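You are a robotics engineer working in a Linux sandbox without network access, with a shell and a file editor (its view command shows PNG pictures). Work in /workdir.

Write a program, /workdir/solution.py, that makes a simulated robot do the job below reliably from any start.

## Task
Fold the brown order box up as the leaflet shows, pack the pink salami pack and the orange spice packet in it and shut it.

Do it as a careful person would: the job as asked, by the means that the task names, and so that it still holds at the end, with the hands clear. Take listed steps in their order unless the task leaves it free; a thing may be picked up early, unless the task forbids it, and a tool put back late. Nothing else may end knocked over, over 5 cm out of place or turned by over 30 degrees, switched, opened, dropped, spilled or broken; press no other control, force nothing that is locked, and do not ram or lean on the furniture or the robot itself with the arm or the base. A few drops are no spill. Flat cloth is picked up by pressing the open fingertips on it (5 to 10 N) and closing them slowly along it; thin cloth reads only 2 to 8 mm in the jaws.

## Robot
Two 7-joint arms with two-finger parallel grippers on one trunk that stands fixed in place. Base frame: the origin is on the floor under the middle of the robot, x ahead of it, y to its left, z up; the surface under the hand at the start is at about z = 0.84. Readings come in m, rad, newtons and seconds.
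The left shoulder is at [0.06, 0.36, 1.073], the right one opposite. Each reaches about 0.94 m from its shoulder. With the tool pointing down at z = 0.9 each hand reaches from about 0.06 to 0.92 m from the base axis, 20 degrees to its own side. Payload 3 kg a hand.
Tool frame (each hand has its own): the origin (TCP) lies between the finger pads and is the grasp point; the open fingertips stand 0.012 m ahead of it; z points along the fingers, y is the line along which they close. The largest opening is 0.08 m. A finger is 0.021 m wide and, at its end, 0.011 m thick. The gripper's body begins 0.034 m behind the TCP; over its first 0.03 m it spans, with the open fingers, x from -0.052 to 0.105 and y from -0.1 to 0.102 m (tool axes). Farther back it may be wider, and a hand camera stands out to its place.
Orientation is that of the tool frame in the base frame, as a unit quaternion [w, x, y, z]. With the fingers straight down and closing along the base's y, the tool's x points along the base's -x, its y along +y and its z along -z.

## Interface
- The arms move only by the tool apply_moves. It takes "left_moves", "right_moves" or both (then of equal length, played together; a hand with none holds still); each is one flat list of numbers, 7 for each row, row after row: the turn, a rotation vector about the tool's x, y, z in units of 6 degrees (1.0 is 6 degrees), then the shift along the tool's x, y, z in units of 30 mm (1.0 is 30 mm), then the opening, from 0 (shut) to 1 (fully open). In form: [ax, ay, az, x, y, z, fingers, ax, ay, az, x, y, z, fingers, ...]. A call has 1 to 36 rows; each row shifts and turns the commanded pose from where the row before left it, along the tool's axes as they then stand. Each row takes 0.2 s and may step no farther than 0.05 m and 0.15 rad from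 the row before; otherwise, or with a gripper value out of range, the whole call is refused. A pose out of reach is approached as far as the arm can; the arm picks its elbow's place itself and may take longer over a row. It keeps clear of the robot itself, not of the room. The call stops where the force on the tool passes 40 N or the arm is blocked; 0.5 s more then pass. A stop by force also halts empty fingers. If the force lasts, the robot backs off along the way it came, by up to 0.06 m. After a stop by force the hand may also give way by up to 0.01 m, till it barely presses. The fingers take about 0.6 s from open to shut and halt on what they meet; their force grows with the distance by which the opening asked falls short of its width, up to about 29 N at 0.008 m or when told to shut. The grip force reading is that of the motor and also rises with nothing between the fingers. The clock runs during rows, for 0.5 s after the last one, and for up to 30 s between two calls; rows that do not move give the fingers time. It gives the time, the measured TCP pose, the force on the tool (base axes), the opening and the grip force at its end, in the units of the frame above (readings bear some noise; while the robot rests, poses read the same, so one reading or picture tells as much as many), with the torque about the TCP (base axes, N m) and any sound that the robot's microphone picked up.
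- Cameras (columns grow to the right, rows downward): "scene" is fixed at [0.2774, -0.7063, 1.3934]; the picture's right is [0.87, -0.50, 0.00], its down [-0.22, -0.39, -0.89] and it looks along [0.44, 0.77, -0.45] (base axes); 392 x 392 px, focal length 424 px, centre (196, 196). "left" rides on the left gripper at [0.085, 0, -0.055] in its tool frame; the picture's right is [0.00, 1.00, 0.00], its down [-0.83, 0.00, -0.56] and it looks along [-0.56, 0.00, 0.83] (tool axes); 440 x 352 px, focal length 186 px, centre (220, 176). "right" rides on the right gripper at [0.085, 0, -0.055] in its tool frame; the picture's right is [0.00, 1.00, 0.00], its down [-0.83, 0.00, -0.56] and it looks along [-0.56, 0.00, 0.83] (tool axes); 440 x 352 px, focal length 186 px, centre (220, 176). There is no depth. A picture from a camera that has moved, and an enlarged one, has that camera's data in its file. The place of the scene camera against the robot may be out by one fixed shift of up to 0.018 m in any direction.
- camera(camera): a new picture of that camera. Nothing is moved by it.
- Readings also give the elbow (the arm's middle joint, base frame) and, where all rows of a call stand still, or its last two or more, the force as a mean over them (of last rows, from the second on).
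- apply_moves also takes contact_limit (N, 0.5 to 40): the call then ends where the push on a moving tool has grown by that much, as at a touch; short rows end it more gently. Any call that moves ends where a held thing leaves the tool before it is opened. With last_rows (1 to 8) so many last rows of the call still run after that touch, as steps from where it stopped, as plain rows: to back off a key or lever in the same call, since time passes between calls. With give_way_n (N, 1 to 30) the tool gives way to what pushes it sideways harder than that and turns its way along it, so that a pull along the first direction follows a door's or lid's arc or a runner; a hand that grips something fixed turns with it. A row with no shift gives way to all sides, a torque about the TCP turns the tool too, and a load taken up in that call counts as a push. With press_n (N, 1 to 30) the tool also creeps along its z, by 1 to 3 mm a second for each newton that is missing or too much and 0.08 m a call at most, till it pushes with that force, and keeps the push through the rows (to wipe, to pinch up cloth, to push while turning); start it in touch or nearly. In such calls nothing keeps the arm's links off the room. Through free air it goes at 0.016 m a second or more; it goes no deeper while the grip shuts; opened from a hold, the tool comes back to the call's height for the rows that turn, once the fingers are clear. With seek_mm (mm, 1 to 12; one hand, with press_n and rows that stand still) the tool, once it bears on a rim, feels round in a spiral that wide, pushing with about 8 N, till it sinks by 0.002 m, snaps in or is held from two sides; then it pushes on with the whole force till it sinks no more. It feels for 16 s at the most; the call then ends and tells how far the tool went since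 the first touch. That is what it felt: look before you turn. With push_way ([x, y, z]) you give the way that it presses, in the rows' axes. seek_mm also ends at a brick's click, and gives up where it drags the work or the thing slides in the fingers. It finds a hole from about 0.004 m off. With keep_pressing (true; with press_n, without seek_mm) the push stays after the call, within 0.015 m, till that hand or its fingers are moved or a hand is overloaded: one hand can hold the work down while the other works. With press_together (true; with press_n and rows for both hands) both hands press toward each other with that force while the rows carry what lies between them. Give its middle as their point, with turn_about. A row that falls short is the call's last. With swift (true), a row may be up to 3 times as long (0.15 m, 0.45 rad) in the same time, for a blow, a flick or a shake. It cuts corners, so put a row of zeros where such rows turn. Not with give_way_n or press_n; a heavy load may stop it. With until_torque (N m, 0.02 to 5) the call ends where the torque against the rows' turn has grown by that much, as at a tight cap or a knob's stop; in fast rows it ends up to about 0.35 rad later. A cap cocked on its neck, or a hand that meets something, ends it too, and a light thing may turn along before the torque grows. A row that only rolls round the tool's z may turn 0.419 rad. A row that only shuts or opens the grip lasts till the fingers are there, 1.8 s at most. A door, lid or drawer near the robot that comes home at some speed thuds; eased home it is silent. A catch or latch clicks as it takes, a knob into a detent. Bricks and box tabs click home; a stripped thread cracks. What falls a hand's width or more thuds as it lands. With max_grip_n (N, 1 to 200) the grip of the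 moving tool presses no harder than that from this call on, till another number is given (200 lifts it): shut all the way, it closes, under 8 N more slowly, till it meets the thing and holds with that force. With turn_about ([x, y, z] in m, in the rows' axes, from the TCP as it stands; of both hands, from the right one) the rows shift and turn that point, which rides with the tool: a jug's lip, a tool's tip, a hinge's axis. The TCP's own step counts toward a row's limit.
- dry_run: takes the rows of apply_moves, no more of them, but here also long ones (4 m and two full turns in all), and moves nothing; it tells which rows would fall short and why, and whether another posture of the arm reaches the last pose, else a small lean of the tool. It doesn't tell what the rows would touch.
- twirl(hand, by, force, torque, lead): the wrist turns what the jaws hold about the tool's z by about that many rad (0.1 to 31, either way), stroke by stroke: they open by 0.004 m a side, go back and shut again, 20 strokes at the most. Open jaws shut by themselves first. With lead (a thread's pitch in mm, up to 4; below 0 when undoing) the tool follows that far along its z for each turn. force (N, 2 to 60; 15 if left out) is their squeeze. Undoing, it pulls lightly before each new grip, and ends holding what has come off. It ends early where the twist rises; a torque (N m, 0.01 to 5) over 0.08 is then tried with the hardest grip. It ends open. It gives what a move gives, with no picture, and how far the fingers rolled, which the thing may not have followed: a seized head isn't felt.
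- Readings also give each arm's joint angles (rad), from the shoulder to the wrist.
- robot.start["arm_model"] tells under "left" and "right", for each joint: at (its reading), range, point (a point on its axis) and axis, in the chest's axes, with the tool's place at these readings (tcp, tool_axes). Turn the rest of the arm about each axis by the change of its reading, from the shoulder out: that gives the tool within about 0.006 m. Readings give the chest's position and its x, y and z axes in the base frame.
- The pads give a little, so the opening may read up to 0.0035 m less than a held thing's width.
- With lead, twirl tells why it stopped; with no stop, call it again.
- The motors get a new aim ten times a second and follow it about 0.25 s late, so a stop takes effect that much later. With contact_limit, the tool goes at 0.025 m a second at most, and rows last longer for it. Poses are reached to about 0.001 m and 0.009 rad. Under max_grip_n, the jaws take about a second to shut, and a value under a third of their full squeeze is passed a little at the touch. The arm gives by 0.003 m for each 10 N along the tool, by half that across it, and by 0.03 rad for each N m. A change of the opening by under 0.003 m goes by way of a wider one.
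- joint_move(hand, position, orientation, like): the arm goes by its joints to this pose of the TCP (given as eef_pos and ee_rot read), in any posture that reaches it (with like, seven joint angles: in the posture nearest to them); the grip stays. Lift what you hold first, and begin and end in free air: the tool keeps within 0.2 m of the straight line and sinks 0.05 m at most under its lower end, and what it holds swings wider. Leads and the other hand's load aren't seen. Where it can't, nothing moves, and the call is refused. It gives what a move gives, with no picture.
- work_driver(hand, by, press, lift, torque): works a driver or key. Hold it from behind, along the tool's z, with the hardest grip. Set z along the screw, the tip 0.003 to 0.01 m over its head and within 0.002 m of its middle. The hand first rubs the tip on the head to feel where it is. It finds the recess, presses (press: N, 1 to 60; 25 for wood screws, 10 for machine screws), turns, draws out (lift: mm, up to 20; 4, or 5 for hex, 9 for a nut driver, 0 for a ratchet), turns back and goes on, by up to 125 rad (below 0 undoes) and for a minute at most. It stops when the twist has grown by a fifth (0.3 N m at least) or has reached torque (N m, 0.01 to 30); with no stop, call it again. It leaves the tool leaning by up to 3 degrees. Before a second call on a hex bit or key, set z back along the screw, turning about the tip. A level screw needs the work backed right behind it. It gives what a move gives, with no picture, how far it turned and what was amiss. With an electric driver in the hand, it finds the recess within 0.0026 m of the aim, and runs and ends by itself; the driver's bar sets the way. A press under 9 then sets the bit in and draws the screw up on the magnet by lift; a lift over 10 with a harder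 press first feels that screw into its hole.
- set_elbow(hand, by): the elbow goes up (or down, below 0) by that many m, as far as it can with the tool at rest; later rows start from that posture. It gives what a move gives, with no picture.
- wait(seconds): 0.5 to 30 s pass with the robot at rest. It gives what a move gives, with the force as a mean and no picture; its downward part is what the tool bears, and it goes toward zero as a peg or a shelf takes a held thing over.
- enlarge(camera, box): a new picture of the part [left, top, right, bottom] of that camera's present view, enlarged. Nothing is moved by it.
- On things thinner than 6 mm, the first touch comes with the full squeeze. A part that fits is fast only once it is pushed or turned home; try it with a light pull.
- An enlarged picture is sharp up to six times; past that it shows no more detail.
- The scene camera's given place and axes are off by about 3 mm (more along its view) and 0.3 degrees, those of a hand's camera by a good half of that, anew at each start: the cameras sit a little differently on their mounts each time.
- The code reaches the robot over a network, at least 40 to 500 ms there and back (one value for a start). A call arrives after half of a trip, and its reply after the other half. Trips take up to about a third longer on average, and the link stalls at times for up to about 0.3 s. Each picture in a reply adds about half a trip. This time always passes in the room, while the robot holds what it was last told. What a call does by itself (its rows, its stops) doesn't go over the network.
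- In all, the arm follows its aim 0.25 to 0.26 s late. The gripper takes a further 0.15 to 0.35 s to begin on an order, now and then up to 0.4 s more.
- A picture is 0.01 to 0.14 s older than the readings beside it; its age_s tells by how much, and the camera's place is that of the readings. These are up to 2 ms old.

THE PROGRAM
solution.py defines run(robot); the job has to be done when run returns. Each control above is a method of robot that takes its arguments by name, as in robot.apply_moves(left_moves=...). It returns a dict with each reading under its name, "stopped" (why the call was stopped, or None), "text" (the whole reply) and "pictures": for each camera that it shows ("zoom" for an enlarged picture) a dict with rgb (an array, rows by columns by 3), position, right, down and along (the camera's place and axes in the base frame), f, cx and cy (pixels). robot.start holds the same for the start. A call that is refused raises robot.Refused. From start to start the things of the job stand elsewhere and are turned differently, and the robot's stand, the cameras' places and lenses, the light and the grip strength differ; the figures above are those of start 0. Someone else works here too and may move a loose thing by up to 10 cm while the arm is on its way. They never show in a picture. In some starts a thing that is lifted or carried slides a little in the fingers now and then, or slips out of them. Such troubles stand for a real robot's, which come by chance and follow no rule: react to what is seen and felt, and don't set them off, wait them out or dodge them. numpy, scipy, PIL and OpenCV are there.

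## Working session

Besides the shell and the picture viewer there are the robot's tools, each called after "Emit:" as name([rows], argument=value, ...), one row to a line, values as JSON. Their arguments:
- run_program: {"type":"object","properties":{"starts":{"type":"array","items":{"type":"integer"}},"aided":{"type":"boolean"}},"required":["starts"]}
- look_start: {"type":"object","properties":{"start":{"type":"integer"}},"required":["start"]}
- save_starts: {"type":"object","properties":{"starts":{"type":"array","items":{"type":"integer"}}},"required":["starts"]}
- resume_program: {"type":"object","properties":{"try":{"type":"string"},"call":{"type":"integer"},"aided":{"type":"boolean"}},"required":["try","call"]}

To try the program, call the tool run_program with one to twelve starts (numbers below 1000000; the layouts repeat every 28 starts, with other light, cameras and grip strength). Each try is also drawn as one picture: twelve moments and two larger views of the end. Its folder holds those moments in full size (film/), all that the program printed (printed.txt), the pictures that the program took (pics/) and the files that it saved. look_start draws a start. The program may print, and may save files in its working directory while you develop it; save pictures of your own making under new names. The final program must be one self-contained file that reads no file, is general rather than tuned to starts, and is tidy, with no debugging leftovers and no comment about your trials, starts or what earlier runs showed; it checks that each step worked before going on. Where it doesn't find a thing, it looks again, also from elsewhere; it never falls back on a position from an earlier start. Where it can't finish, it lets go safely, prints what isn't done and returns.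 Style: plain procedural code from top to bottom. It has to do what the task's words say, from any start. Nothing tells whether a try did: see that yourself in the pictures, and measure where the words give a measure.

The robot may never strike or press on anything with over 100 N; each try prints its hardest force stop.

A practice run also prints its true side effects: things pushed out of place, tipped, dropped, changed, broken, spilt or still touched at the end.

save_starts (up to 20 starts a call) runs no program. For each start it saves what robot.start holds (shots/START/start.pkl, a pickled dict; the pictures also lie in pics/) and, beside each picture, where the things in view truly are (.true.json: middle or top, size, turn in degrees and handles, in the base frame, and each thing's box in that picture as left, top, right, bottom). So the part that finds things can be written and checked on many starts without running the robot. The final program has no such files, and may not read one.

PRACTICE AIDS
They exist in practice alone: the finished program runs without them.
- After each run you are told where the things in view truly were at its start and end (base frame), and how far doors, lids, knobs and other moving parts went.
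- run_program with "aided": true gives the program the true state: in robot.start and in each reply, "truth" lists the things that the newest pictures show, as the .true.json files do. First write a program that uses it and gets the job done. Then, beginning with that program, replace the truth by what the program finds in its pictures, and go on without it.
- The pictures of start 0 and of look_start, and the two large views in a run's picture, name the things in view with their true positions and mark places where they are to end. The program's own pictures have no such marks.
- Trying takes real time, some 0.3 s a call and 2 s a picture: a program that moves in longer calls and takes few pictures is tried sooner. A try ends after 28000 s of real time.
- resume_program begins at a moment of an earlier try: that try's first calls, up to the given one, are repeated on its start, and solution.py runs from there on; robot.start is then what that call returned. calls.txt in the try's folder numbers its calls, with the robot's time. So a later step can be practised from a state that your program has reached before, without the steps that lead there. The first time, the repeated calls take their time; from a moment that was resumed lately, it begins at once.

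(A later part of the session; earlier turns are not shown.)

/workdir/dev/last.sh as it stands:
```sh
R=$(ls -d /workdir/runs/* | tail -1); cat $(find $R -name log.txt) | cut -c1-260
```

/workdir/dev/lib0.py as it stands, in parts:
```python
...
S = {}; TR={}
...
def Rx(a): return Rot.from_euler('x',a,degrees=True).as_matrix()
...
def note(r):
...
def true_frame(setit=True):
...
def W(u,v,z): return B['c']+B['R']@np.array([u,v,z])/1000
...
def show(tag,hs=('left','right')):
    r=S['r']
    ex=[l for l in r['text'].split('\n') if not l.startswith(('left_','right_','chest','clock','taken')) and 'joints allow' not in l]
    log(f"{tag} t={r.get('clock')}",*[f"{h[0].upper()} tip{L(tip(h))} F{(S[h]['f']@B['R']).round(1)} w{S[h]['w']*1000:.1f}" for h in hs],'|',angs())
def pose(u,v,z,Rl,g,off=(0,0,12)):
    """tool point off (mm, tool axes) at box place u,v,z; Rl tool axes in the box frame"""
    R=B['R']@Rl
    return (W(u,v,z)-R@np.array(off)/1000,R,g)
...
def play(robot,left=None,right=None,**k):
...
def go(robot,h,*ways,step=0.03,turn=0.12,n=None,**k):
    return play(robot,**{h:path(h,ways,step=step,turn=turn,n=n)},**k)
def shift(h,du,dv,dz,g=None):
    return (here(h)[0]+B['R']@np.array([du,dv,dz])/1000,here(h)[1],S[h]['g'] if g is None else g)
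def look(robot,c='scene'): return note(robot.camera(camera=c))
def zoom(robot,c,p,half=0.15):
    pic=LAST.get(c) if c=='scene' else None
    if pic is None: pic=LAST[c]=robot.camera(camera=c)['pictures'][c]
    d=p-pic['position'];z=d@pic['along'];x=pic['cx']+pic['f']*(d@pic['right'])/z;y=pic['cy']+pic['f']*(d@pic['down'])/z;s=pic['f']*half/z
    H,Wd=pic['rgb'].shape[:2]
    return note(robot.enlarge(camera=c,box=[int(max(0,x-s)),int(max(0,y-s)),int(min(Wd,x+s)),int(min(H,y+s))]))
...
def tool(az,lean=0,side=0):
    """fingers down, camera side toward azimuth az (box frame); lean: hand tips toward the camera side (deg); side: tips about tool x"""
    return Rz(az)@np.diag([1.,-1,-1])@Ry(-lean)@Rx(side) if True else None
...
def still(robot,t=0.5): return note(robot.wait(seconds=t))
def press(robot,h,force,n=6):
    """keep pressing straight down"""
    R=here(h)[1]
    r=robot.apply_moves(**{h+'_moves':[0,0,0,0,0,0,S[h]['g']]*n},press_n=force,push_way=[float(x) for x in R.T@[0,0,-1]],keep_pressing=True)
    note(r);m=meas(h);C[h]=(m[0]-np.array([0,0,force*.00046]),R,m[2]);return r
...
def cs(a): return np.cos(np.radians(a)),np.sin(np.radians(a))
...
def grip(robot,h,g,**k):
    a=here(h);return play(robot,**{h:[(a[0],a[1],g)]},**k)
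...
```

Emit:
resume_program(try="032_start14", call=169, aided=true)

```text
start 14: the program ran to its end; ended at 200 s after 20 calls; force stops 0; side effects: none; picture: runs/036_start14/film.png
truly, at the start (base frame, m): brown order box middle [0.607, 0.181, 0.841], turned -86.0 degrees; pink salami pack middle [0.621, -0.201, 0.853], turned -22.0 degrees; brown order box inside top [0.611, 0.181, 0.843], turned -86.0 degrees; orange spice packet middle [0.662, -0.13, 0.852], turned -31.0 degrees; small steel tray middle [0.639, -0.165, 0.846], turned -26.0 degrees; brown order box right inner wall middle [0.619, -0.004, 0.841], turned to -0.0 degrees (shut 90.0, open 0.0); brown order box right wall top middle [0.617, 0.028, 0.841], turned to -0.0 degrees (shut 90.0, open 0.0); brown order box right front ear middle [0.539, 0.071, 0.841], turned to -0.0 degrees (shut 90.0, open 0.0); brown order box left front ear middle [0.525, 0.281, 0.841], turned to -0.0 degrees (shut 90.0, open 0.0); brown order box right outer wall middle [0.615, 0.062, 0.841], turned to -0.0 degrees (shut 90.0, open 0.0); brown order box left outer wall middle [0.599, 0.3, 0.841], turned to -0.0 degrees (shut 90.0, open 0.0); brown order box front wall middle [0.531, 0.176, 0.841], turned to 0.0 degrees (shut 90.0, open 0.0); brown order box left wall top middle [0.597, 0.334, 0.841], turned to -0.0 degrees (shut 90.0, open 0.0); brown order box left inner wall middle [0.595, 0.366, 0.841], turned to -0.0 degrees (shut 90.0, open 0.0); brown order box right back ear middle [0.689, 0.081, 0.841], turned to 0.0 degrees (shut 90.0, open 0.0); brown order box left back ear middle [0.676, 0.291, 0.841], turned to 0.0 degrees (shut 90.0, open 0.0)
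truly, at the end (base frame, m): brown order box middle [0.55, 0.174, 0.841], turned -90.0 degrees; brown order box inside top [0.554, 0.174, 0.843], turned -90.0 degrees; brown order box right front ear middle [0.5, 0.069, 0.87], turned to 0.6 degrees (shut 90.0, open 0.0); brown order box front wall middle [0.5, 0.174, 0.871], turned to 82.5 degrees (shut 90.0, open 0.0); brown order box right outer wall middle [0.55, 0.055, 0.842], turned to 0.5 degrees (shut 90.0, open 0.0); brown order box right back ear middle [0.613, 0.069, 0.865], turned to -1.0 degrees (shut 90.0, open 0.0); brown order box left wall top middle [0.55, 0.26, 0.902], turned to 91.4 degrees (shut 90.0, open 0.0); brown order box back wall middle [0.614, 0.174, 0.867], turned to 55.8 degrees (shut 90.0, open 0.0); brown order box right inner wall middle [0.55, -0.012, 0.842], turned to -0.0 degrees (shut 90.0, open 0.0); brown order box left front ear middle [0.52, 0.259, 0.873], turned to 89.3 degrees (shut 90.0, open 0.0); brown order box left inner wall middle [0.55, 0.256, 0.873], turned to 87.9 degrees (shut 90.0, open 0.0); brown order box left outer wall middle [0.55, 0.263, 0.872], turned to 89.4 degrees (shut 90.0, open 0.0); brown order box right lid wing middle [0.654, 0.075, 0.93], turned to 0.0 degrees (shut 90.0, open 0.0); brown order box left lid wing middle [0.654, 0.273, 0.93], turned to -0.5 degrees (shut 90.0, open 0.0); brown order box left back ear middle [0.596, 0.26, 0.877], turned to 89.1 degrees (shut 90.0, open 0.0); brown order box lid middle [0.654, 0.174, 0.93], turned to 2.6 degrees (shut 90.0, open 0.0)
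truly, parts that move: brown order box right inner wall turns from 90 (shut) to 0 (open) degrees: -0 at the start, -0 to -0 on the way, -0 at the end; brown order box right wall top turns from 90 (shut) to 0 (open) degrees: -0 at the start, -0 to -0 on the way, -0 at the end; brown order box right front ear turns from 90 (shut) to 0 (open) degrees: -0 at the start, -0 to 0.6 on the way, 0.6 at the end; brown order box left front ear turns from 90 (shut) to 0 (open) degrees: -0 at the start, -0 to 89.5 on the way, 89.3 at the end; brown order box right outer wall turns from 90 (shut) to 0 (open) degrees: -0 at the start, -0 to 0.5 on the way, 0.5 at the end; brown order box left outer wall turns from 90 (shut) to 0 (open) degrees: -0 at the start, -0 to 90.1 on the way, 89.4 at the end; brown order box front wall turns from 90 (shut) to 0 (open) degrees: 0 at the start, 0 to 86.5 on the way, 82.5 at the end; brown order box left wall top turns from 90 (shut) to 0 (open) degrees: -0 at the start, -0 to 92.1 on the way, 91.4 at the end
```

```bash
cd /workdir; sh dev/last.sh
```

```text
eased t=None L tip[-85.1  -4.2  26.2] F[-0.6 -0.7  4.2] w9.4 | BW=56 FW=86 LBE=89 LFE=89 LIW=108 LOW=90 LWT=72 L=3 RBE=-1 TF=1 | box [-0.2  0.2  1. ] yaw -90.0 tilt 0
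6.3
   !! ['heard: click']
down t=None L tip[-85.3  -4.3  22.6] F[ 0.3  0.2 10.3] w9.6 | BW=56 FW=86 LBE=89 LFE=89 LIW=99 LOW=90 LWT=81 L=3 RBE=-1 TF=1 | box [-0.2  0.2  1. ] yaw -90.0 tilt 0
7.5
press 10 t=187.8 L tip[-85.4  -4.4  22.1] F[-0.3  0.8  9.5] w9.5 | BW=56 FW=86 LBE=89 LFE=89 LIW=99 LOW=90 LWT=81 L=3 RBE=-1 TF=1 | box [-0.2  0.2  1. ] yaw -90.0 tilt 0
 t=None | BW=56 FW=86 LBE=89 LFE=89 LIW=99 LOW=90 LWT=81 L=3 RBE=-1 TF=1 | box [-0.2  0.2  1. ] yaw -90.0 tilt 0
press 20 t=189.8 L tip[-85.5  -4.1  17.3] F[-1.2 -1.8 16.3] w9.6 | BW=56 FW=86 LBE=89 LFE=89 LIW=93 LOW=90 LWT=88 L=3 RBE=-1 TF=1 | box [-0.2  0.2  1. ] yaw -90.0 tilt 0
 t=None | BW=56 FW=86 LBE=89 LFE=89 LIW=92 LOW=90 LWT=88 L=3 RBE=-1 TF=1 | box [-0.2  0.2  1. ] yaw -90.0 tilt 0
press 30 t=191.9 L tip[-85.3  -3.9  16.6] F[-3.4 -4.9 28.8] w9.5 | BW=56 FW=86 LBE=89 LFE=89 LIW=88 LOW=90 LWT=92 L=3 RBE=-1 TF=1 | box [-0.2  0.2  1. ] yaw -90.0 tilt 0
 t=None | BW=56 FW=86 LBE=89 LFE=89 LIW=88 LOW=90 LWT=92 L=3 RBE=-1 TF=1 | box [-0.2  0.2  1. ] yaw -90.0 tilt 0
{'name': 'brown order box left inner wall', 'centre': [0.55, 0.255, 0.873], 'handles': [[0.55, 0.255, 0.85]], 'moves': 'turns', 'axis': [1.0, 0.0, 0.0], 'pivot': [0.55, 0.255, 0.902], 'now': 88.4, 'shut_open': [90.0, 0.0]}
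opened t=None L tip[-85.4  -3.7  17.7] F[-0.4 -0.1  1.3] w40.4 | BW=56 FW=86 LBE=89 LFE=89 LIW=88 LOW=90 LWT=92 L=3 RBE=-1 TF=1 | box [-0.2  0.2  1. ] yaw -90.0 tilt 0
away t=None L tip[-160.4  -31.3  155.2] F[ 0.2 -0.1 -0.3] w40.4 | BW=56 FW=86 LBE=89 LFE=89 LIW=88 LOW=90 LWT=92 L=3 RBE=-1 | box [-1.2  0.2  2. ] yaw -90.0 tilt 0
holder open t=None R tip[ 54.4 -50.4  36.9] F[-0.  -0.1  0.1] w39.7 | BW=56 FW=82 LBE=89 LFE=89 LIW=88 LOW=89 LWT=91 L=3 RBE=-1 | box [-1.2  0.2  1. ] yaw -90.0 tilt 0
```

```bash
cd /workdir
ls runs/036_start14/pics | tail -4
```

```text
222_scene.json
222_scene.png
223_zoom.json
223_zoom.png
```

View /workdir/runs/036_start14/film.png

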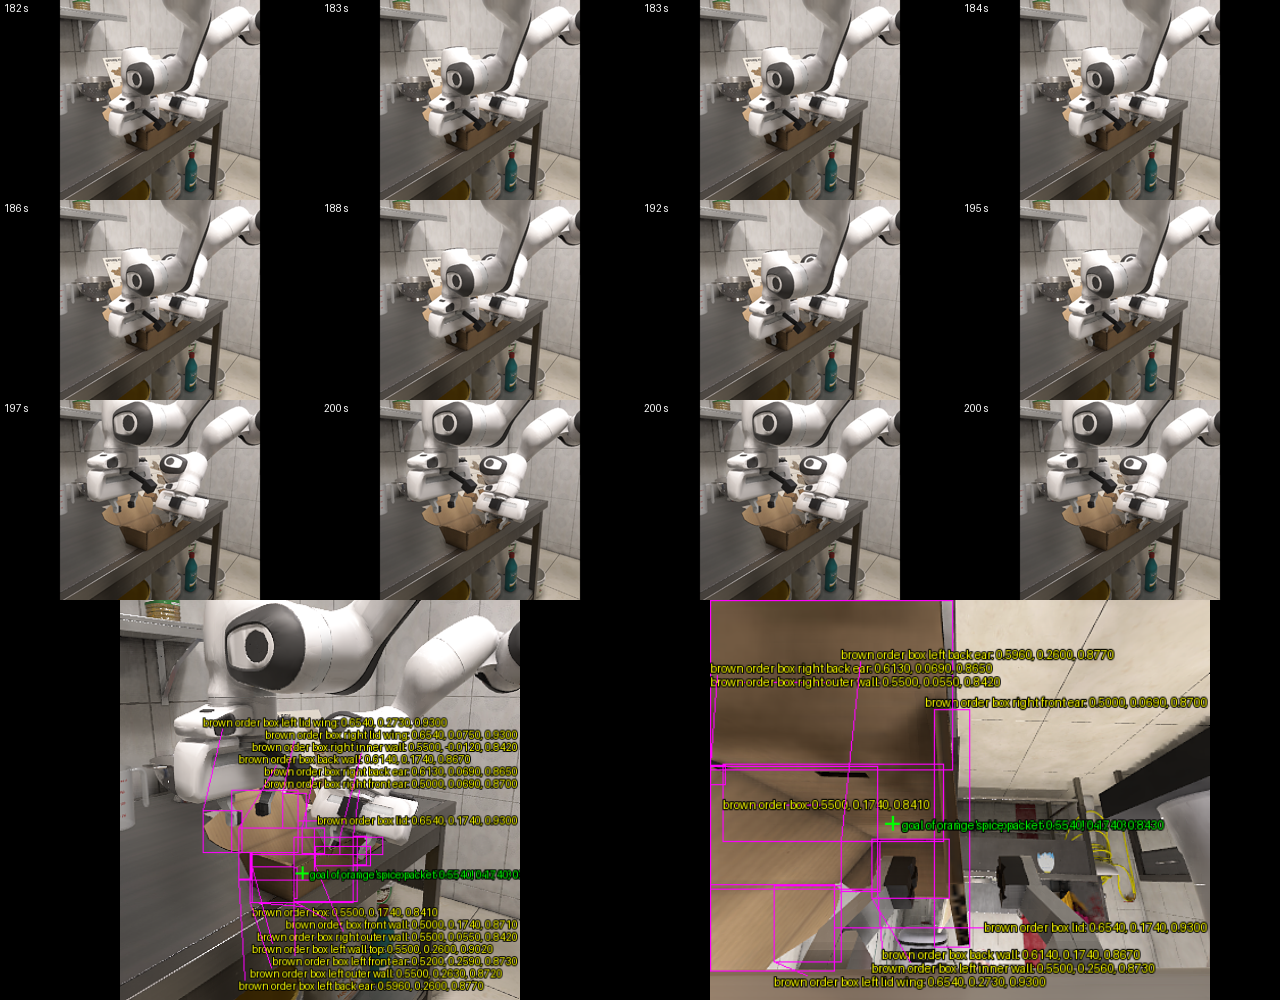

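```bash
cd /workdir; tail -5 runs/036_start14/calls.txt; cat > dev/e.py <<'EOF'
def chain_pose(bw,l,tf,g,u=-45,deep=12,up=0,pitch=0):
    p=np.array([46.4,1.5+up])+61*np.array(cs(bw))+89.7*np.array(cs(bw+l))+(54-deep)*np.array(cs(bw+l+tf))
    return pose(u,p[0],p[1],Rx(bw+l+tf+pitch-90)@tool(180),g,(0,0,0))
def run(robot):
    note(robot.start); look(robot); true_frame()
    S['left']['g']=.5; S['right']['g']=.5; h='left'
    grip(robot,'right',0,max_grip_n=200); press(robot,'right',12); look(robot); show('hold')
    go(robot,h,pose(-160,0,280,tool(180),.6),chain_pose(56,3,0,.6,deep=-40),chain_pose(56,3,0,.6,deep=9)); grip(robot,h,0,max_grip_n=200); look(robot); show('pinched')
    for a0,a in ((56,70),(70,85),(85,95),(95,85)):
        play(robot,left=[chain_pose(t,5,2,0,deep=9,up=.5) for t in np.linspace(a0,a,5)[1:]]); look(robot); show('  %d'%a,['left'])
    grip(robot,h,.7); look(robot); show('open',[h]); go(robot,h,chain_pose(85,3,0,.7,deep=-40)); look(robot); show('released',[])
    still(robot,5); look(robot); show('later',[])
    zoom(robot,'scene',W(-40,0,40),.12)
EOF
cat dev/lib0.py dev/e.py > solution.py
```

```text
185 198.1 s apply_moves
186 199.7 s wait
187 199.7 s camera
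188 199.8 s camera
189 199.9 s enlarge
```

Emit:
resume_program(try="036_start14", call=187, aided=true)

```text
start 14: the program ran to its end; ended at 225 s after 23 calls; force stops 0; side effects: order front is still touched; picture: runs/037_start14/film.png
truly, at the start (base frame, m): brown order box middle [0.607, 0.181, 0.841], turned -86.0 degrees; pink salami pack middle [0.621, -0.201, 0.853], turned -22.0 degrees; brown order box inside top [0.611, 0.181, 0.843], turned -86.0 degrees; orange spice packet middle [0.662, -0.13, 0.852], turned -31.0 degrees; small steel tray middle [0.639, -0.165, 0.846], turned -26.0 degrees; brown order box right inner wall middle [0.619, -0.004, 0.841], turned to -0.0 degrees (shut 90.0, open 0.0); brown order box right wall top middle [0.617, 0.028, 0.841], turned to -0.0 degrees (shut 90.0, open 0.0); brown order box right front ear middle [0.539, 0.071, 0.841], turned to -0.0 degrees (shut 90.0, open 0.0); brown order box left front ear middle [0.525, 0.281, 0.841], turned to -0.0 degrees (shut 90.0, open 0.0); brown order box right outer wall middle [0.615, 0.062, 0.841], turned to -0.0 degrees (shut 90.0, open 0.0); brown order box left outer wall middle [0.599, 0.3, 0.841], turned to -0.0 degrees (shut 90.0, open 0.0); brown order box front wall middle [0.531, 0.176, 0.841], turned to 0.0 degrees (shut 90.0, open 0.0); brown order box left wall top middle [0.597, 0.334, 0.841], turned to -0.0 degrees (shut 90.0, open 0.0); brown order box left inner wall middle [0.595, 0.366, 0.841], turned to -0.0 degrees (shut 90.0, open 0.0); brown order box right back ear middle [0.689, 0.081, 0.841], turned to 0.0 degrees (shut 90.0, open 0.0); brown order box left back ear middle [0.676, 0.291, 0.841], turned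 to 0.0 degrees (shut 90.0, open 0.0)
truly, at the end (base frame, m): brown order box middle [0.548, 0.175, 0.842], turned -90.0 degrees; brown order box inside top [0.552, 0.175, 0.843], turned -90.0 degrees; brown order box right front ear middle [0.5, 0.07, 0.87], turned to 0.6 degrees (shut 90.0, open 0.0); brown order box front wall middle [0.5, 0.175, 0.872], turned to 87.0 degrees (shut 90.0, open 0.0); brown order box right outer wall middle [0.548, 0.056, 0.842], turned to 0.4 degrees (shut 90.0, open 0.0); brown order box tuck flap middle [0.646, 0.175, 1.012], turned to 0.6 degrees (shut 90.0, open 0.0); brown order box right back ear middle [0.604, 0.07, 0.869], turned to -1.0 degrees (shut 90.0, open 0.0); brown order box back wall middle [0.604, 0.175, 0.871], turned to 72.5 degrees (shut 90.0, open 0.0); brown order box right inner wall middle [0.548, -0.011, 0.842], turned to -0.0 degrees (shut 90.0, open 0.0); brown order box right lid wing middle [0.625, 0.076, 0.942], turned to 0.0 degrees (shut 90.0, open 0.0); brown order box left front ear middle [0.52, 0.26, 0.871], turned to 89.3 degrees (shut 90.0, open 0.0); brown order box lid middle [0.626, 0.175, 0.943], turned to 1.0 degrees (shut 90.0, open 0.0); brown order box left inner wall middle [0.548, 0.256, 0.873], turned to 88.0 degrees (shut 90.0, open 0.0); brown order box left lid wing middle [0.626, 0.274, 0.942], turned to -0.5 degrees (shut 90.0, open 0.0); brown order box left wall top middle [0.548, 0.26, 0.902], turned to 91.3 degrees (shut 90.0, open 0.0); brown order box left outer wall middle [0.548, 0.263, 0.872], turned to 89.5 degrees (shut 90.0, open 0.0)
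truly, parts that move: brown order box right inner wall turns from 90 (shut) to 0 (open) degrees: -0 at the start, -0 to -0 on the way, -0 at the end; brown order box right wall top turns from 90 (shut) to 0 (open) degrees: -0 at the start, -0 to -0 on the way, -0 at the end; brown order box right front ear turns from 90 (shut) to 0 (open) degrees: -0 at the start, -0 to 0.6 on the way, 0.6 at the end; brown order box left front ear turns from 90 (shut) to 0 (open) degrees: -0 at the start, -0 to 89.5 on the way, 89.3 at the end; brown order box right outer wall turns from 90 (shut) to 0 (open) degrees: -0 at the start, -0 to 0.5 on the way, 0.4 at the end; brown order box left outer wall turns from 90 (shut) to 0 (open) degrees: -0 at the start, -0 to 90.1 on the way, 89.5 at the end; brown order box front wall turns from 90 (shut) to 0 (open) degrees: 0 at the start, 0 to 87.6 on the way, 87 at the end; brown order box left wall top turns from 90 (shut) to 0 (open) degrees: -0 at the start, -0 to 92.1 on the way, 91.3 at the end
```

```bash
cd /workdir; sh dev/last.sh
```

```text
hold t=None L tip[-158.7  -31.   155.2] F[-0.   0.1 -0.1] w40.4 R tip[ 55.1 -50.2  36.9] F[-0.6 -0.1 11.1] w2.9 | BW=56 FW=87 LBE=89 LFE=89 LIW=88 LOW=90 LWT=91 L=2 RBE=-1 | box [ 0.2 -1.8  2. ] yaw -90.0 tilt 0
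   !! ['left hand out of reach, approached as far as the arm can: row 22 (row 22: the arm is stretched; short by 0.013 m and 0.035 rad)']
pinched t=None L tip[-52.1 158.9 203.4] F[-0.1 -0.1  0.1] w0.2 R tip[ 55.4 -50.2  36.8] F[-1.6  0.7 13. ] w2.9 | BW=56 FW=87 LFE=89 LIW=88 LOW=90 LWT=91 L=2 RBE=-1 TF=1 | box [-0.8 -1.8  2. ] yaw -90.0 tilt 0
  70 t=None L tip[-45.2  98.1 180.3] F[-1.   1.5  3. ] w0.2 | BW=64 FW=87 LFE=89 LIW=88 LOW=90 LWT=91 L=6 RBE=-1 TF=1 | box [ 0.2 -1.8  1. ] yaw -90.0 tilt 0
  85 t=None L tip[-44.8  51.2 187.2] F[-0.7  1.9  3.5] w0.2 | BW=72 FW=87 LFE=89 LIW=88 LOW=90 LWT=91 L=13 RBE=-1 TF=4 | box [ 0.2 -1.8  2. ] yaw -90.0 tilt 0
  95 t=None L tip[-44.6  19.3 183.3] F[-0.1 -0.7 -1. ] w0.2 | BW=72 FW=87 LFE=89 LIW=88 LOW=90 LWT=91 L=1 RBE=-1 | box [-0.8 -1.8  2. ] yaw -90.0 tilt 0
  85 t=None L tip[-44.7  50.7 185.7] F[0.7 0.4 0.4] w0.2 | BW=72 FW=87 LFE=89 LIW=88 LOW=90 LWT=91 L=1 RBE=-1 | box [-0.8 -1.8  2. ] yaw -90.0 tilt 0
open t=None L tip[-44.8  50.2 185.5] F[ 0.1  0.2 -0.2] w55.9 | BW=72 FW=87 LFE=89 LIW=88 LOW=90 LWT=91 L=1 RBE=-1 | box [-0.8 -1.8  2. ] yaw -90.0 tilt 0
released t=None | BW=72 FW=87 LFE=89 LIW=88 LOW=90 LWT=91 L=1 RBE=-1 | box [-0.8 -1.8  2. ] yaw -90.0 tilt 0
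later t=None | BW=72 FW=87 LFE=89 LIW=88 LOW=90 LWT=91 L=1 RBE=-1 | box [-0.8 -1.8  2. ] yaw -90.0 tilt 0
```

```bash
cd /workdir; tail -5 runs/037_start14/calls.txt; cat > dev/e.py <<'EOF'
def chain_pose(bw,l,tf,g,u=-45,deep=12,up=0,pitch=0):
    p=np.array([46.4,1.5+up])+61*np.array(cs(bw))+89.7*np.array(cs(bw+l))+(54-deep)*np.array(cs(bw+l+tf))
    return pose(u,p[0],p[1],Rx(bw+l+tf+pitch-90)@tool(180),g,(0,0,0))
def run(robot):
    note(robot.start); look(robot); true_frame()
    S['left']['g']=.7; S['right']['g']=0; h='left'
    go(robot,h,shift(h,0,0,30),chain_pose(72,1,0,.8,deep=-25,pitch=10),chain_pose(72,1,0,.8,deep=9,pitch=10)); grip(robot,h,0,max_grip_n=200); look(robot); show('pinched')
    for a0,a in ((72,80),(80,90),(90,96),(96,88)):
        play(robot,left=[chain_pose(t,5,2,0,deep=9,up=.5) for t in np.linspace(a0,a,5)[1:]]); look(robot); show('  %d'%a,['left'])
    grip(robot,h,.8); look(robot); show('open',[h]); go(robot,h,chain_pose(85,3,0,.8,deep=-40)); look(robot); show('released',[])
    still(robot,5); look(robot); show('later',[])
    grip(robot,'right',.5); still(robot,5); look(robot); show('holder open',['right'])
    zoom(robot,'scene',W(-40,0,40),.12)
EOF
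cat dev/lib0.py dev/e.py > solution.py
```

```text
206 218.8 s camera
207 224.4 s wait
208 224.4 s camera
209 224.5 s camera
210 224.6 s enlarge
```

Emit:
resume_program(try="037_start14", call=208, aided=true)

```text
start 14: the program ran to its end; ended at 251 s after 23 calls; force stops 0; side effects: order right front ear is still touched; picture: runs/038_start14/film.png
truly, at the start (base frame, m): brown order box middle [0.607, 0.181, 0.841], turned -86.0 degrees; pink salami pack middle [0.621, -0.201, 0.853], turned -22.0 degrees; brown order box inside top [0.611, 0.181, 0.843], turned -86.0 degrees; orange spice packet middle [0.662, -0.13, 0.852], turned -31.0 degrees; small steel tray middle [0.639, -0.165, 0.846], turned -26.0 degrees; brown order box right inner wall middle [0.619, -0.004, 0.841], turned to -0.0 degrees (shut 90.0, open 0.0); brown order box right wall top middle [0.617, 0.028, 0.841], turned to -0.0 degrees (shut 90.0, open 0.0); brown order box right front ear middle [0.539, 0.071, 0.841], turned to -0.0 degrees (shut 90.0, open 0.0); brown order box left front ear middle [0.525, 0.281, 0.841], turned to -0.0 degrees (shut 90.0, open 0.0); brown order box right outer wall middle [0.615, 0.062, 0.841], turned to -0.0 degrees (shut 90.0, open 0.0); brown order box left outer wall middle [0.599, 0.3, 0.841], turned to -0.0 degrees (shut 90.0, open 0.0); brown order box front wall middle [0.531, 0.176, 0.841], turned to 0.0 degrees (shut 90.0, open 0.0); brown order box left wall top middle [0.597, 0.334, 0.841], turned to -0.0 degrees (shut 90.0, open 0.0); brown order box left inner wall middle [0.595, 0.366, 0.841], turned to -0.0 degrees (shut 90.0, open 0.0); brown order box right back ear middle [0.689, 0.081, 0.841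], turned to 0.0 degrees (shut 90.0, open 0.0); brown order box left back ear middle [0.676, 0.291, 0.841], turned to 0.0 degrees (shut 90.0, open 0.0)
truly, at the end (base frame, m): brown order box middle [0.55, 0.175, 0.845], turned -91.0 degrees; brown order box inside top [0.554, 0.175, 0.846], turned -91.0 degrees; brown order box right front ear middle [0.5, 0.07, 0.87], turned to 1.0 degrees (shut 90.0, open 0.0); brown order box front wall middle [0.501, 0.174, 0.875], turned to 86.4 degrees (shut 90.0, open 0.0); brown order box right outer wall middle [0.548, 0.056, 0.841], turned to 2.3 degrees (shut 90.0, open 0.0); brown order box tuck flap middle [0.626, 0.167, 1.019], turned to 1.0 degrees (shut 90.0, open 0.0); brown order box right wall top middle [0.547, 0.022, 0.842], turned to -0.0 degrees (shut 90.0, open 0.0); brown order box right back ear middle [0.603, 0.068, 0.868], turned to -1.0 degrees (shut 90.0, open 0.0); brown order box back wall middle [0.605, 0.173, 0.874], turned to 73.0 degrees (shut 90.0, open 0.0); brown order box right inner wall middle [0.547, -0.011, 0.842], turned to -0.0 degrees (shut 90.0, open 0.0); brown order box right lid wing middle [0.618, 0.071, 0.943], turned to -3.5 degrees (shut 90.0, open 0.0); brown order box left lid wing middle [0.62, 0.269, 0.951], turned to -0.5 degrees (shut 90.0, open 0.0); brown order box lid middle [0.619, 0.17, 0.948], turned to 10.5 degrees (shut 90.0, open 0.0); brown order box left front ear middle [0.523, 0.259, 0.878], turned to 89.3 degrees (shut 90.0, open 0.0); brown order box left inner wall middle [0.551, 0.255, 0.879], turned to 89.3 degrees (shut 90.0, open 0.0); brown order box left wall top middle [0.551, 0.258, 0.909], turned to 90.0 degrees (shut 90.0, open 0.0)
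truly, parts that move: brown order box right inner wall turns from 90 (shut) to 0 (open) degrees: -0 at the start, -0 to -0 on the way, -0 at the end; brown order box right wall top turns from 90 (shut) to 0 (open) degrees: -0 at the start, -0 to -0 on the way, -0 at the end; brown order box right front ear turns from 90 (shut) to 0 (open) degrees: -0 at the start, -0 to 1 on the way, 1 at the end; brown order box left front ear turns from 90 (shut) to 0 (open) degrees: -0 at the start, -0 to 89.4 on the way, 89.3 at the end; brown order box right outer wall turns from 90 (shut) to 0 (open) degrees: -0 at the start, -0 to 2.3 on the way, 2.3 at the end; brown order box left outer wall turns from 90 (shut) to 0 (open) degrees: -0 at the start, -0 to 89.5 on the way, 89.5 at the end; brown order box front wall turns from 90 (shut) to 0 (open) degrees: 0 at the start, 0 to 89.8 on the way, 86.4 at the end; brown order box left wall top turns from 90 (shut) to 0 (open) degrees: -0 at the start, -0 to 91.4 on the way, 90 at the end
```

```bash
cd /workdir; sh dev/last.sh
```

```text
pinched t=None L tip[-45.5 102.8 175.9] F[ 0.1 -0.5 -0.1] w2.2 R tip[ 55.7 -48.5  36.7] F[-0.7  0.4 12.6] w2.6 | BW=68 FW=87 LFE=89 LIW=88 LWT=91 L=4 RBE=-1 TF=10 | box [-0.2  0.8  2. ] yaw -90.0 tilt 0
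  80 t=None L tip[-46.2  66.2 185.9] F[-2.6  1.5  1.4] w2.2 | BW=73 FW=89 LFE=89 LIW=88 LWT=91 L=14 RBE=-1 TF=-1 | box [-0.2 -0.2  3. ] yaw -90.0 tilt 2
  90 t=None L tip[-46.5  35.3 186.9] F[-3.8  5.5  2.2] w2.2 | BW=74 FW=90 LFE=89 LIW=89 LWT=90 L=25 RBE=-1 RLW=-12 TF=-4 | box [-0.2 -1.2  4. ] yaw -90.0 tilt 3
  96 t=None L tip[-47.9  19.4 187.3] F[-5.8 13.9  5.2] w2.8 | BW=74 FW=89 LFE=89 LIW=89 LWT=90 L=27 RBE=-1 RLW=-17 TF=1 | box [-1.2 -3.2  5. ] yaw -88.0 tilt 5
  88 t=None L tip[-46.   40.5 186.2] F[-0.5  2.4  0.7] w2.2 | BW=74 FW=89 LFE=89 LIW=89 LWT=90 L=24 RBE=-1 RLW=-10 TF=-4 | box [-0.2 -1.2  4. ] yaw -90.0 tilt 3
open t=None L tip[-46.1  41.1 187.5] F[-0.2  0.4  0. ] w63.7 | BW=73 FW=90 LFE=89 LIW=89 LWT=90 L=11 RBE=-1 RLW=-4 TF=1 | box [-0.2 -0.2  3. ] yaw -90.0 tilt 3
released t=None | BW=73 FW=90 LFE=89 LIW=89 LWT=90 L=11 RBE=-1 RLW=-4 TF=1 | box [-0.2 -0.2  3. ] yaw -90.0 tilt 3
later t=None | BW=73 FW=89 LFE=89 LIW=89 LWT=90 L=11 RBE=-1 RLW=-4 TF=1 | box [-0.2 -0.2  3. ] yaw -90.0 tilt 2
holder open t=None R tip[ 57.  -49.5  34.1] F[ 1.9 -1.2  8.7] w39.7 | BW=73 FW=86 LFE=89 LIW=89 LWT=90 L=10 RBE=-1 RFE=1 RLW=-4 ROW=2 TF=1 | box [-0.2  0.8  5. ] yaw -91.0 tilt 2
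```

```bash
cd /workdir
cat dev/arm.py dev/chk.py; cat runs/028_start14/solution.py | sed -n '/^def front_wall/,$p'; cat runs/028_start14/log.txt | cut -c1-220
```

```text
import numpy as np,pickle
from scipy.spatial.transform import Rotation as Rot
s=pickle.load(open('/workdir/shots/14/start.pkl','rb'));AM=s['arm_model'];CH=np.array(s['chest position'])
def fk(h,q):
    m=AM[h];R=np.eye(3);t=CH.copy();P=[];A=[]
    for i in range(7):
        p=np.array(m['point'][i]);a=np.array(m['axis'][i]);a=a/np.linalg.norm(a)
        P.append(R@p+t);A.append(R@a)
        r=Rot.from_rotvec(a*(q[i]-m['at'][i])).as_matrix()
        t=t+R@(p-r@p);R=R@r
    return R@np.array(m['tcp'])+t,R@np.array(m['tool_axes']).T,np.array(P),np.array(A)
def ik(h,p,R,q0,it=60):
    q=np.array(q0,float);lim=np.array(AM[h]['range'])
    for k in range(it):
        tp,tR,P,A=fk(h,q)
        e=np.r_[p-tp,0.3*Rot.from_matrix(R@tR.T).as_rotvec()]
        if np.linalg.norm(e)<2e-4: break
        J=np.r_[np.cross(A,tp-P).T,0.3*A.T]
        n=np.linalg.norm(e); e=e*min(1,0.05/n)
        q=np.clip(q+J.T@np.linalg.solve(J@J.T+1e-4*np.eye(6),e),lim[:,0],lim[:,1])
    tp,tR,P,A=fk(h,q)
    return q,np.linalg.norm(np.r_[p-tp,0.3*Rot.from_matrix(R@tR.T).as_rotvec()])
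def spheres(h,q):
    tp,tR,P,A=fk(h,q);out=[]
    f=A[4]*np.sign(A[4]@(P[4]-P[3]));b=A[5]*(1 if h=='right' else -1);z=tR[:,2]
    def cap(a,c,r,name):
        for t in np.linspace(0,1,max(2,int(np.linalg.norm(c-a)/0.015))): out.append((*(a+(c-a)*t),r,name))
    cap(P[3]-.06*A[3],P[3]+.06*A[3],.06,4);cap(P[4]-.31*f,P[4]-.21*f,.06,5)
    cap(P[4]-.2*f+.07*b,P[4]-.04*f+.08*b,.03,5.5);cap(P[4]+.07*b,P[4]+.071*b,.05,5.7)
    cap(P[4]-.01*b,P[4]+.05*b,.05,6);cap(tp-.26*z,tp-.14*z,.045,7)
    return np.array(out)
def gap(ql,qr):
    a=spheres('left',ql);b=spheres('right',qr)
    d=np.linalg.norm(a[:,None,:3]-b[None,:,:3],axis=2)-a[:,None,3]-b[None,:,3]
    i,j=np.unravel_index(d.argmin(),d.shape);return d[i,j]*1000,a[i,4],b[j,4]
from arm import *
exec(open('/workdir/dev/lib0.py').read())
import cv2
def poly(pts,step=4):
    pts=np.array(pts,float);lo,hi=pts.min(0),pts.max(0)
    g=np.stack(np.meshgrid(np.arange(lo[0],hi[0],step),np.arange(lo[1],hi[1],step)),-1).reshape(-1,2)
    g=[p for p in g if cv2.pointPolygonTest(pts.astype('f4'),tuple(p),False)>0]
    for a,b in zip(pts,np.roll(pts,-1,0)): g+=list(np.linspace(a,b,int(np.linalg.norm(b-a)/2)+2))
    g=np.array(g);return np.c_[g,np.full(len(g),1.5)]
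rect=lambda u0,u1,v0,v1:[(u0,v0),(u1,v0),(u1,v1),(u0,v1)]
EAR=[(85,49.5),(124,49.5),(127.5,53),(127.5,88.5),(102,103.5),(85,104.5)]
WING=[(77,109),(90,112),(100,117),(110,125),(120,136),(128,147),(128,172),(77,190)]
PAN={'base':(None,None,None,poly(rect(-88,88,-46,46))),
 'FW':('base',(0,-46.4),(-1,0),poly(rect(-85,85,-107.5,-46.4))),'BW':('base',(0,46.4),(1,0),poly(rect(-85,85,46.4,107.3))),
 'LID':('BW',(0,107.3),(1,0),poly(rect(-77,77,107.3,197))),'TF':('LID',(0,197),(1,0),poly([(-72,197),(72,197),(72,232),(66,245),(52,251),(-52,251),(-66,245),(-72,232)]))}
for n,s_ in (('L',-1),('R',1)):
    m=lambda P,t=1:poly([(s_*u,t*v) for u,v in P])
    PAN[n+'FE']=('FW',(s_*84.9,0),(0,-s_),m(EAR,-1));PAN[n+'BE']=('BW',(s_*84.9,0),(0,-s_),m(EAR));PAN[n+'LW']=('LID',(s_*77,0),(0,-s_),m(WING))
    PAN[n+'OW']=('base',(s_*88.3,0),(0,-s_),m(rect(88.3,149.3,-48,48)));PAN[n+'WT']=(n+'OW',(s_*149.3,0),(0,-s_),m(rect(149.3,156.1,-44,44)));PAN[n+'IW']=(n+'WT',(s_*156.1,0),(0,-s_),m(rect(156.1,216,-43,43)))
def card(A):
    T={};out={}
    for n,(par,pv,ax,P) in PAN.items():
        if par is None: R,t=np.eye(3),np.zeros(3)
        else:
            r=Rot.from_rotvec(np.r_[ax,0]*np.radians(A.get(n,0))).as_matrix();p=np.r_[pv,1.5];R0,t0=T[par];R,t=R0@r,t0+R0@(p-r@p)
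        T[n]=(R,t);out[n]=P@R.T+t
    return out
def parts(g):
    w=g*40;o={'body':(-22,22,-102,102,46,120),'bulge':(-31,31,-35,35,70,120),'block':(-52,-30,-25,25,52,95),'cam':(72,110,-15,15,60,97),'stalk':(30,80,-5,5,78,110),'wrist':(-44,44,-44,44,120,280)}
    for s_,n in ((1,'+'),(-1,'-')):
        f=lambda a,b:tuple(sorted((s_*(w+a),s_*(w+b))))
        o['pad'+n]=(-9,9,*f(0,14),0,19);o['mid'+n]=(-10,10,*f(8,21),19,31);o['up'+n]=(-10,10,*f(13,26),31,46)
    return o
def local(P,ps):
    q=(P-L(ps[0]))@(B['R'].T@ps[1]);return np.c_[q[:,:2],12-q[:,2]]
def bdist(q,b):
    b=np.array(b).reshape(3,2);d=np.maximum(b[:,0]-q,q-b[:,1]);return (np.linalg.norm(np.maximum(d,0),axis=1)+np.minimum(d.max(1),0)).min()
def surf(ps):
    o={}
    for n,b in parts(ps[2]).items():
        g=np.stack(np.meshgrid(*[np.linspace(b[2*i],b[2*i+1],int((b[2*i+1]-b[2*i])/9)+2) for i in range(3)]),-1).reshape(-1,3)
        o[n]=np.c_[g[:,:2],12-g[:,2]]@(B['R'].T@ps[1]).T+L(ps[0])
    return o
def near(ps,pts,lim=10,skip=()):
    out=[]
    for n,P in pts.items():
        q=local(P,ps)
        d=sorted((bdist(q,b),k) for k,b in parts(ps[2]).items())
        out+=[(round(x),k,n) for x,k in d[:2] if x<lim and n not in skip]
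    return ' '.join(f'{k}/{n}={x}' for x,k,n in sorted(out)[:6])
Q={h:AM[h]['at'] for h in AM}
def check(tag,A,**H):
    s=tag+': ';pts=card(A)
    for h,ps in H.items():
        q=AM[h]['at'];p0,R0,_,_=fk(h,q)
        for b in line((p0,R0,0),ps,step=0.05,turn=0.2): q,e=ik(h,b[0],b[1],q,8)
        q,e=ik(h,ps[0],ps[1],q);Q[h]=q
        low=min((P[:,2].min(),k) for k,P in surf(ps).items() if k[:3] not in('pad','mid'))
        s+=f"{h[0].upper()}[{'OK' if e<1e-3 else 'FAR%.0f'%(e*1000)} j4={q[3]:.2f} low {low[1]} {low[0]:.0f} | {near(ps,pts)}] "
    if len(H)==2: s+='arms %.0f hands %s'%(gap(Q['left'],Q['right'])[0],near(H['left'],surf(H['right']),30)[:40])
    print(s)
def frame(x,y,a): B['c']=np.array([x,y,.84]);B['R']=Rz(a)
def front_wall(robot):
    p=fpose(1,0,.5)
    go(robot,'right',back_off(p,70,170),back_off(p,70),step=0.04); show('before',['right'])
    go(robot,'right',p,step=0.015); grip(robot,'right',0); look(robot); show('pinched',['right'])
    play(robot,right=[fpose(1,a) for a in np.linspace(0,88,19)[1:]]); look(robot); show('up',['right'])
    B['c']=B['c']+[.035,0,0]; go(robot,'right',fpose(1,88,up=1),step=0.015); press(robot,'right',12,8); look(robot); true_frame(); show('held',['right'])
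def ears(robot,s,h):
    out=90-90*s; bw=A('BW'); tl=cs(90-bw)[1]/cs(90-bw)[0]
    def hook(e,psi,lean,z,g=.7,r=27,back=0):
        T=tool(out-s*psi,lean=lean); sy=1 if T[:,1]@Rz(-s*psi)@[0,1,0]>0 else -1
        c,si=cs(e); p=np.array([s*(84.9+r*c+(1.5+back)*si),46.4-r*si+(1.5+back)*c+z*tl,z])
        return pose(*p,T,g,(0,40*g*sy,12))
    p=hook(0,10,38,36,back=12)
    go(robot,h,back_off(p,70,60),back_off(p,60),step=0.04); go(robot,h,p,step=0.015); look(robot); show('at ear',[h])
    for w in ((0,12,38,36),(20,25,38,38),(40,55,33,40),(62,85,33,40),(92,90,30,38)):
        go(robot,h,hook(*w),step=0.008,turn=.1); look(robot); show(' hook %d'%w[0],[h])
    go(robot,h,hook(45,90,30,38),step=0.008); go(robot,h,back_off(here(h),35)); look(robot); show('off',[h])
    T=tool(-90,lean=25); sy=1 if T[:,1]@[-s,0,0]>0 else -1
    St=lambda a,d,z=36:pose(s*a,44.9+z*tl-d,z,T,.6,(-9,(24+14)*sy,12))
    go(robot,h,back_off(St(135,6),35),St(135,6),step=0.02)
    for a,d in ((110,9),(90,10),(75,10),(62,10),(92,10)):
        go(robot,h,St(a,d),step=0.008); look(robot); show(' stroke %d'%a,[h])
    go(robot,h,St(105,10),back_off(St(105,10),60),step=0.02)
    T=tool(-90); sy=1 if T[:,1]@[-s,0,0]>0 else -1
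    Fr=lambda a,v,z=36:pose(s*a,v,z,T,.6,(9,(24+14)*sy,12))
    go(robot,h,Fr(102,-76,100),Fr(102,-76),step=0.03); look(robot); show('at front ear',[h])
    for a,v in ((102,-36),(85,-36),(62,-36),(92,-36)):
        go(robot,h,Fr(a,v),step=0.008); look(robot); show(' front %d'%a,[h])
    go(robot,h,Fr(110,-36),Fr(130,-30,70)); look(robot); show('ears done')
def run(robot):
    note(robot.start); look(robot); true_frame()
    front_wall(robot); ears(robot,-1,'left')
before t=81.9 R tip[  95.5 -144.9    1.1] F[ 0.2  0.3 -1.5] w40.1 | BW=69 FW=1 RBE=-1 | box [ 0.1 -0.2  1. ] yaw -90.0 tilt 0
pinched t=None R tip[ 55.6 -87.8   1.3] F[-0.1 -0.1  0.2] w2.5 | BW=69 L=4 RBE=-1 | box [-0.9 -0.2  1. ] yaw -90.0 tilt 0
up t=None R tip[ 57.5 -50.8  43.6] F[ 1.  -0.3  2.3] w2.5 | BW=65 FW=87 LBE=-1 L=3 RBE=-1 | box [ 1.1 -2.2  2. ] yaw -90.0 tilt 0
held t=None R tip[ 56.4 -48.7  43.6] F[ 0.8 -1.4 11.5] w2.5 | BW=65 FW=87 LBE=-1 L=3 RBE=-1 | box [-0.2 -0.2  2. ] yaw -90.0 tilt 0
at ear t=None L tip[-110.1   50.4   35.5] F[-1.7 -0.1 -0.2] w56.2 | BW=62 FW=87 LBE=-1 L=3 RBE=-1 | box [1.8 1.8 2. ] yaw -91.0 tilt 0
 hook 0 t=None L tip[-108.8   39.1   36.4] F[-2.3  0.9  0.5] w56.5 | BW=67 FW=87 LBE=6 L=3 RBE=-1 | box [1.8 0.8 2. ] yaw -91.0 tilt 0
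 hook 20 t=None L tip[-101.7   32.7   38.2] F[-0.1  1.4  0.4] w56.5 | BW=74 FW=87 LBE=11 L=3 RBE=-1 | box [0.8 0.8 2. ] yaw -90.0 tilt 0
 hook 40 t=None L tip[-86.5  33.2  40.2] F[-4.5 -1.3  3.2] w56.5 | BW=79 FW=87 LBE=32 L=3 RBE=-1 | box [1.8 0.8 1. ] yaw -90.0 tilt 0
 hook 62 t=None L tip[-72.6  40.4  40.1] F[-1.6 -0.5  0.8] w56.2 | BW=74 FW=87 LBE=65 LLW=-1 L=3 RBE=-1 | box [1.8 0.8 1. ] yaw -90.0 tilt 0
 hook 92 t=None L tip[-59.7  38.4  37.7] F[-2.  -0.3  1.5] w56.3 | BW=73 FW=87 LBE=86 LLW=-1 L=3 RBE=-1 | box [1.8 0.8 1. ] yaw -90.0 tilt 0
off t=None L tip[-79.3  29.6  67.7] F[-0.1 -0.2 -0.7] w56.5 | BW=66 FW=87 LBE=42 LLW=-1 L=3 RBE=-1 | box [-0.2  0.8  2. ] yaw -90.0 tilt 0
 stroke 110 t=None L tip[-151.    45.1   32.3] F[-1.2 -0.6 -0.6] w48.0 | BW=62 FW=87 LBE=64 RBE=-1 | box [-0.2  1.8  2. ] yaw -90.0 tilt 0
 stroke 90 t=None L tip[-130.4   44.5   31.8] F[-0.7 -0.2  0. ] w48.1 | BW=62 FW=87 LBE=94 RBE=-1 | box [-0.2  1.8  2. ] yaw -90.0 tilt 0
 stroke 75 t=None L tip[-116.5   44.2   31.8] F[-1.6  0.5 -0.1] w48.1 | BW=61 FW=87 LBE=123 L=3 RBE=-1 | box [-0.2  1.8  2. ] yaw -90.0 tilt 0
 stroke 62 t=None L tip[-102.2   43.8   31.5] F[-0.5  0.2  0.9] w48.2 | BW=60 FW=87 LBE=144 LLW=-1 RBE=-1 | box [0.8 1.8 1. ] yaw -91.0 tilt 0
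 stroke 92 t=None L tip[-131.7   44.5   32.1] F[0.5 0.2 0.3] w48.2 | BW=54 FW=87 LBE=91 RBE=-1 | box [-0.2  1.8  2. ] yaw -90.0 tilt 0
at front ear t=None L tip[-143.8  -13.9   90.1] F[0.6 0.1 0.3] w48.3 | BW=54 FW=86 LBE=73 RBE=-1 | box [-0.2  1.8  2. ] yaw -90.0 tilt 0
 front 102 t=None L tip[-143.4  -14.6   85.5] F[ 0.   0.8 -0.6] w48.3 | BW=54 FW=86 LBE=73 RBE=-1 | box [-0.2  1.8  2. ] yaw -90.0 tilt 0
 front 85 t=None L tip[-142.6  -15.8   82.2] F[ 0.   0.6 -0.7] w48.3 | BW=54 FW=86 LBE=73 RBE=-1 | box [-0.2  1.8  2. ] yaw -90.0 tilt 0
 front 62 t=None L tip[-141.   -16.6   78.5] F[-0.6 -0.2  0.9] w48.3 | BW=54 FW=86 LBE=73 RBE=-1 | box [-0.2  0.8  2. ] yaw -90.0 tilt 0
 front 92 t=None L tip[-140.1  -17.8   76.4] F[0.1 0.4 0.4] w48.3 | BW=54 FW=86 LBE=73 RBE=-1 | box [-0.2  0.8  2. ] yaw -90.0 tilt 0
ears done t=None L tip[-141.3  -18.6   73.5] F[0.3 0.3 1.1] w48.3 R tip[ 56.2 -47.9  43.4] F[-1.7 -0.2 12.8] w2.5 | BW=54 FW=86 LBE=73 RBE=-1 | box [-0.2  0.8  2. ] yaw -90.0 tilt 0
```

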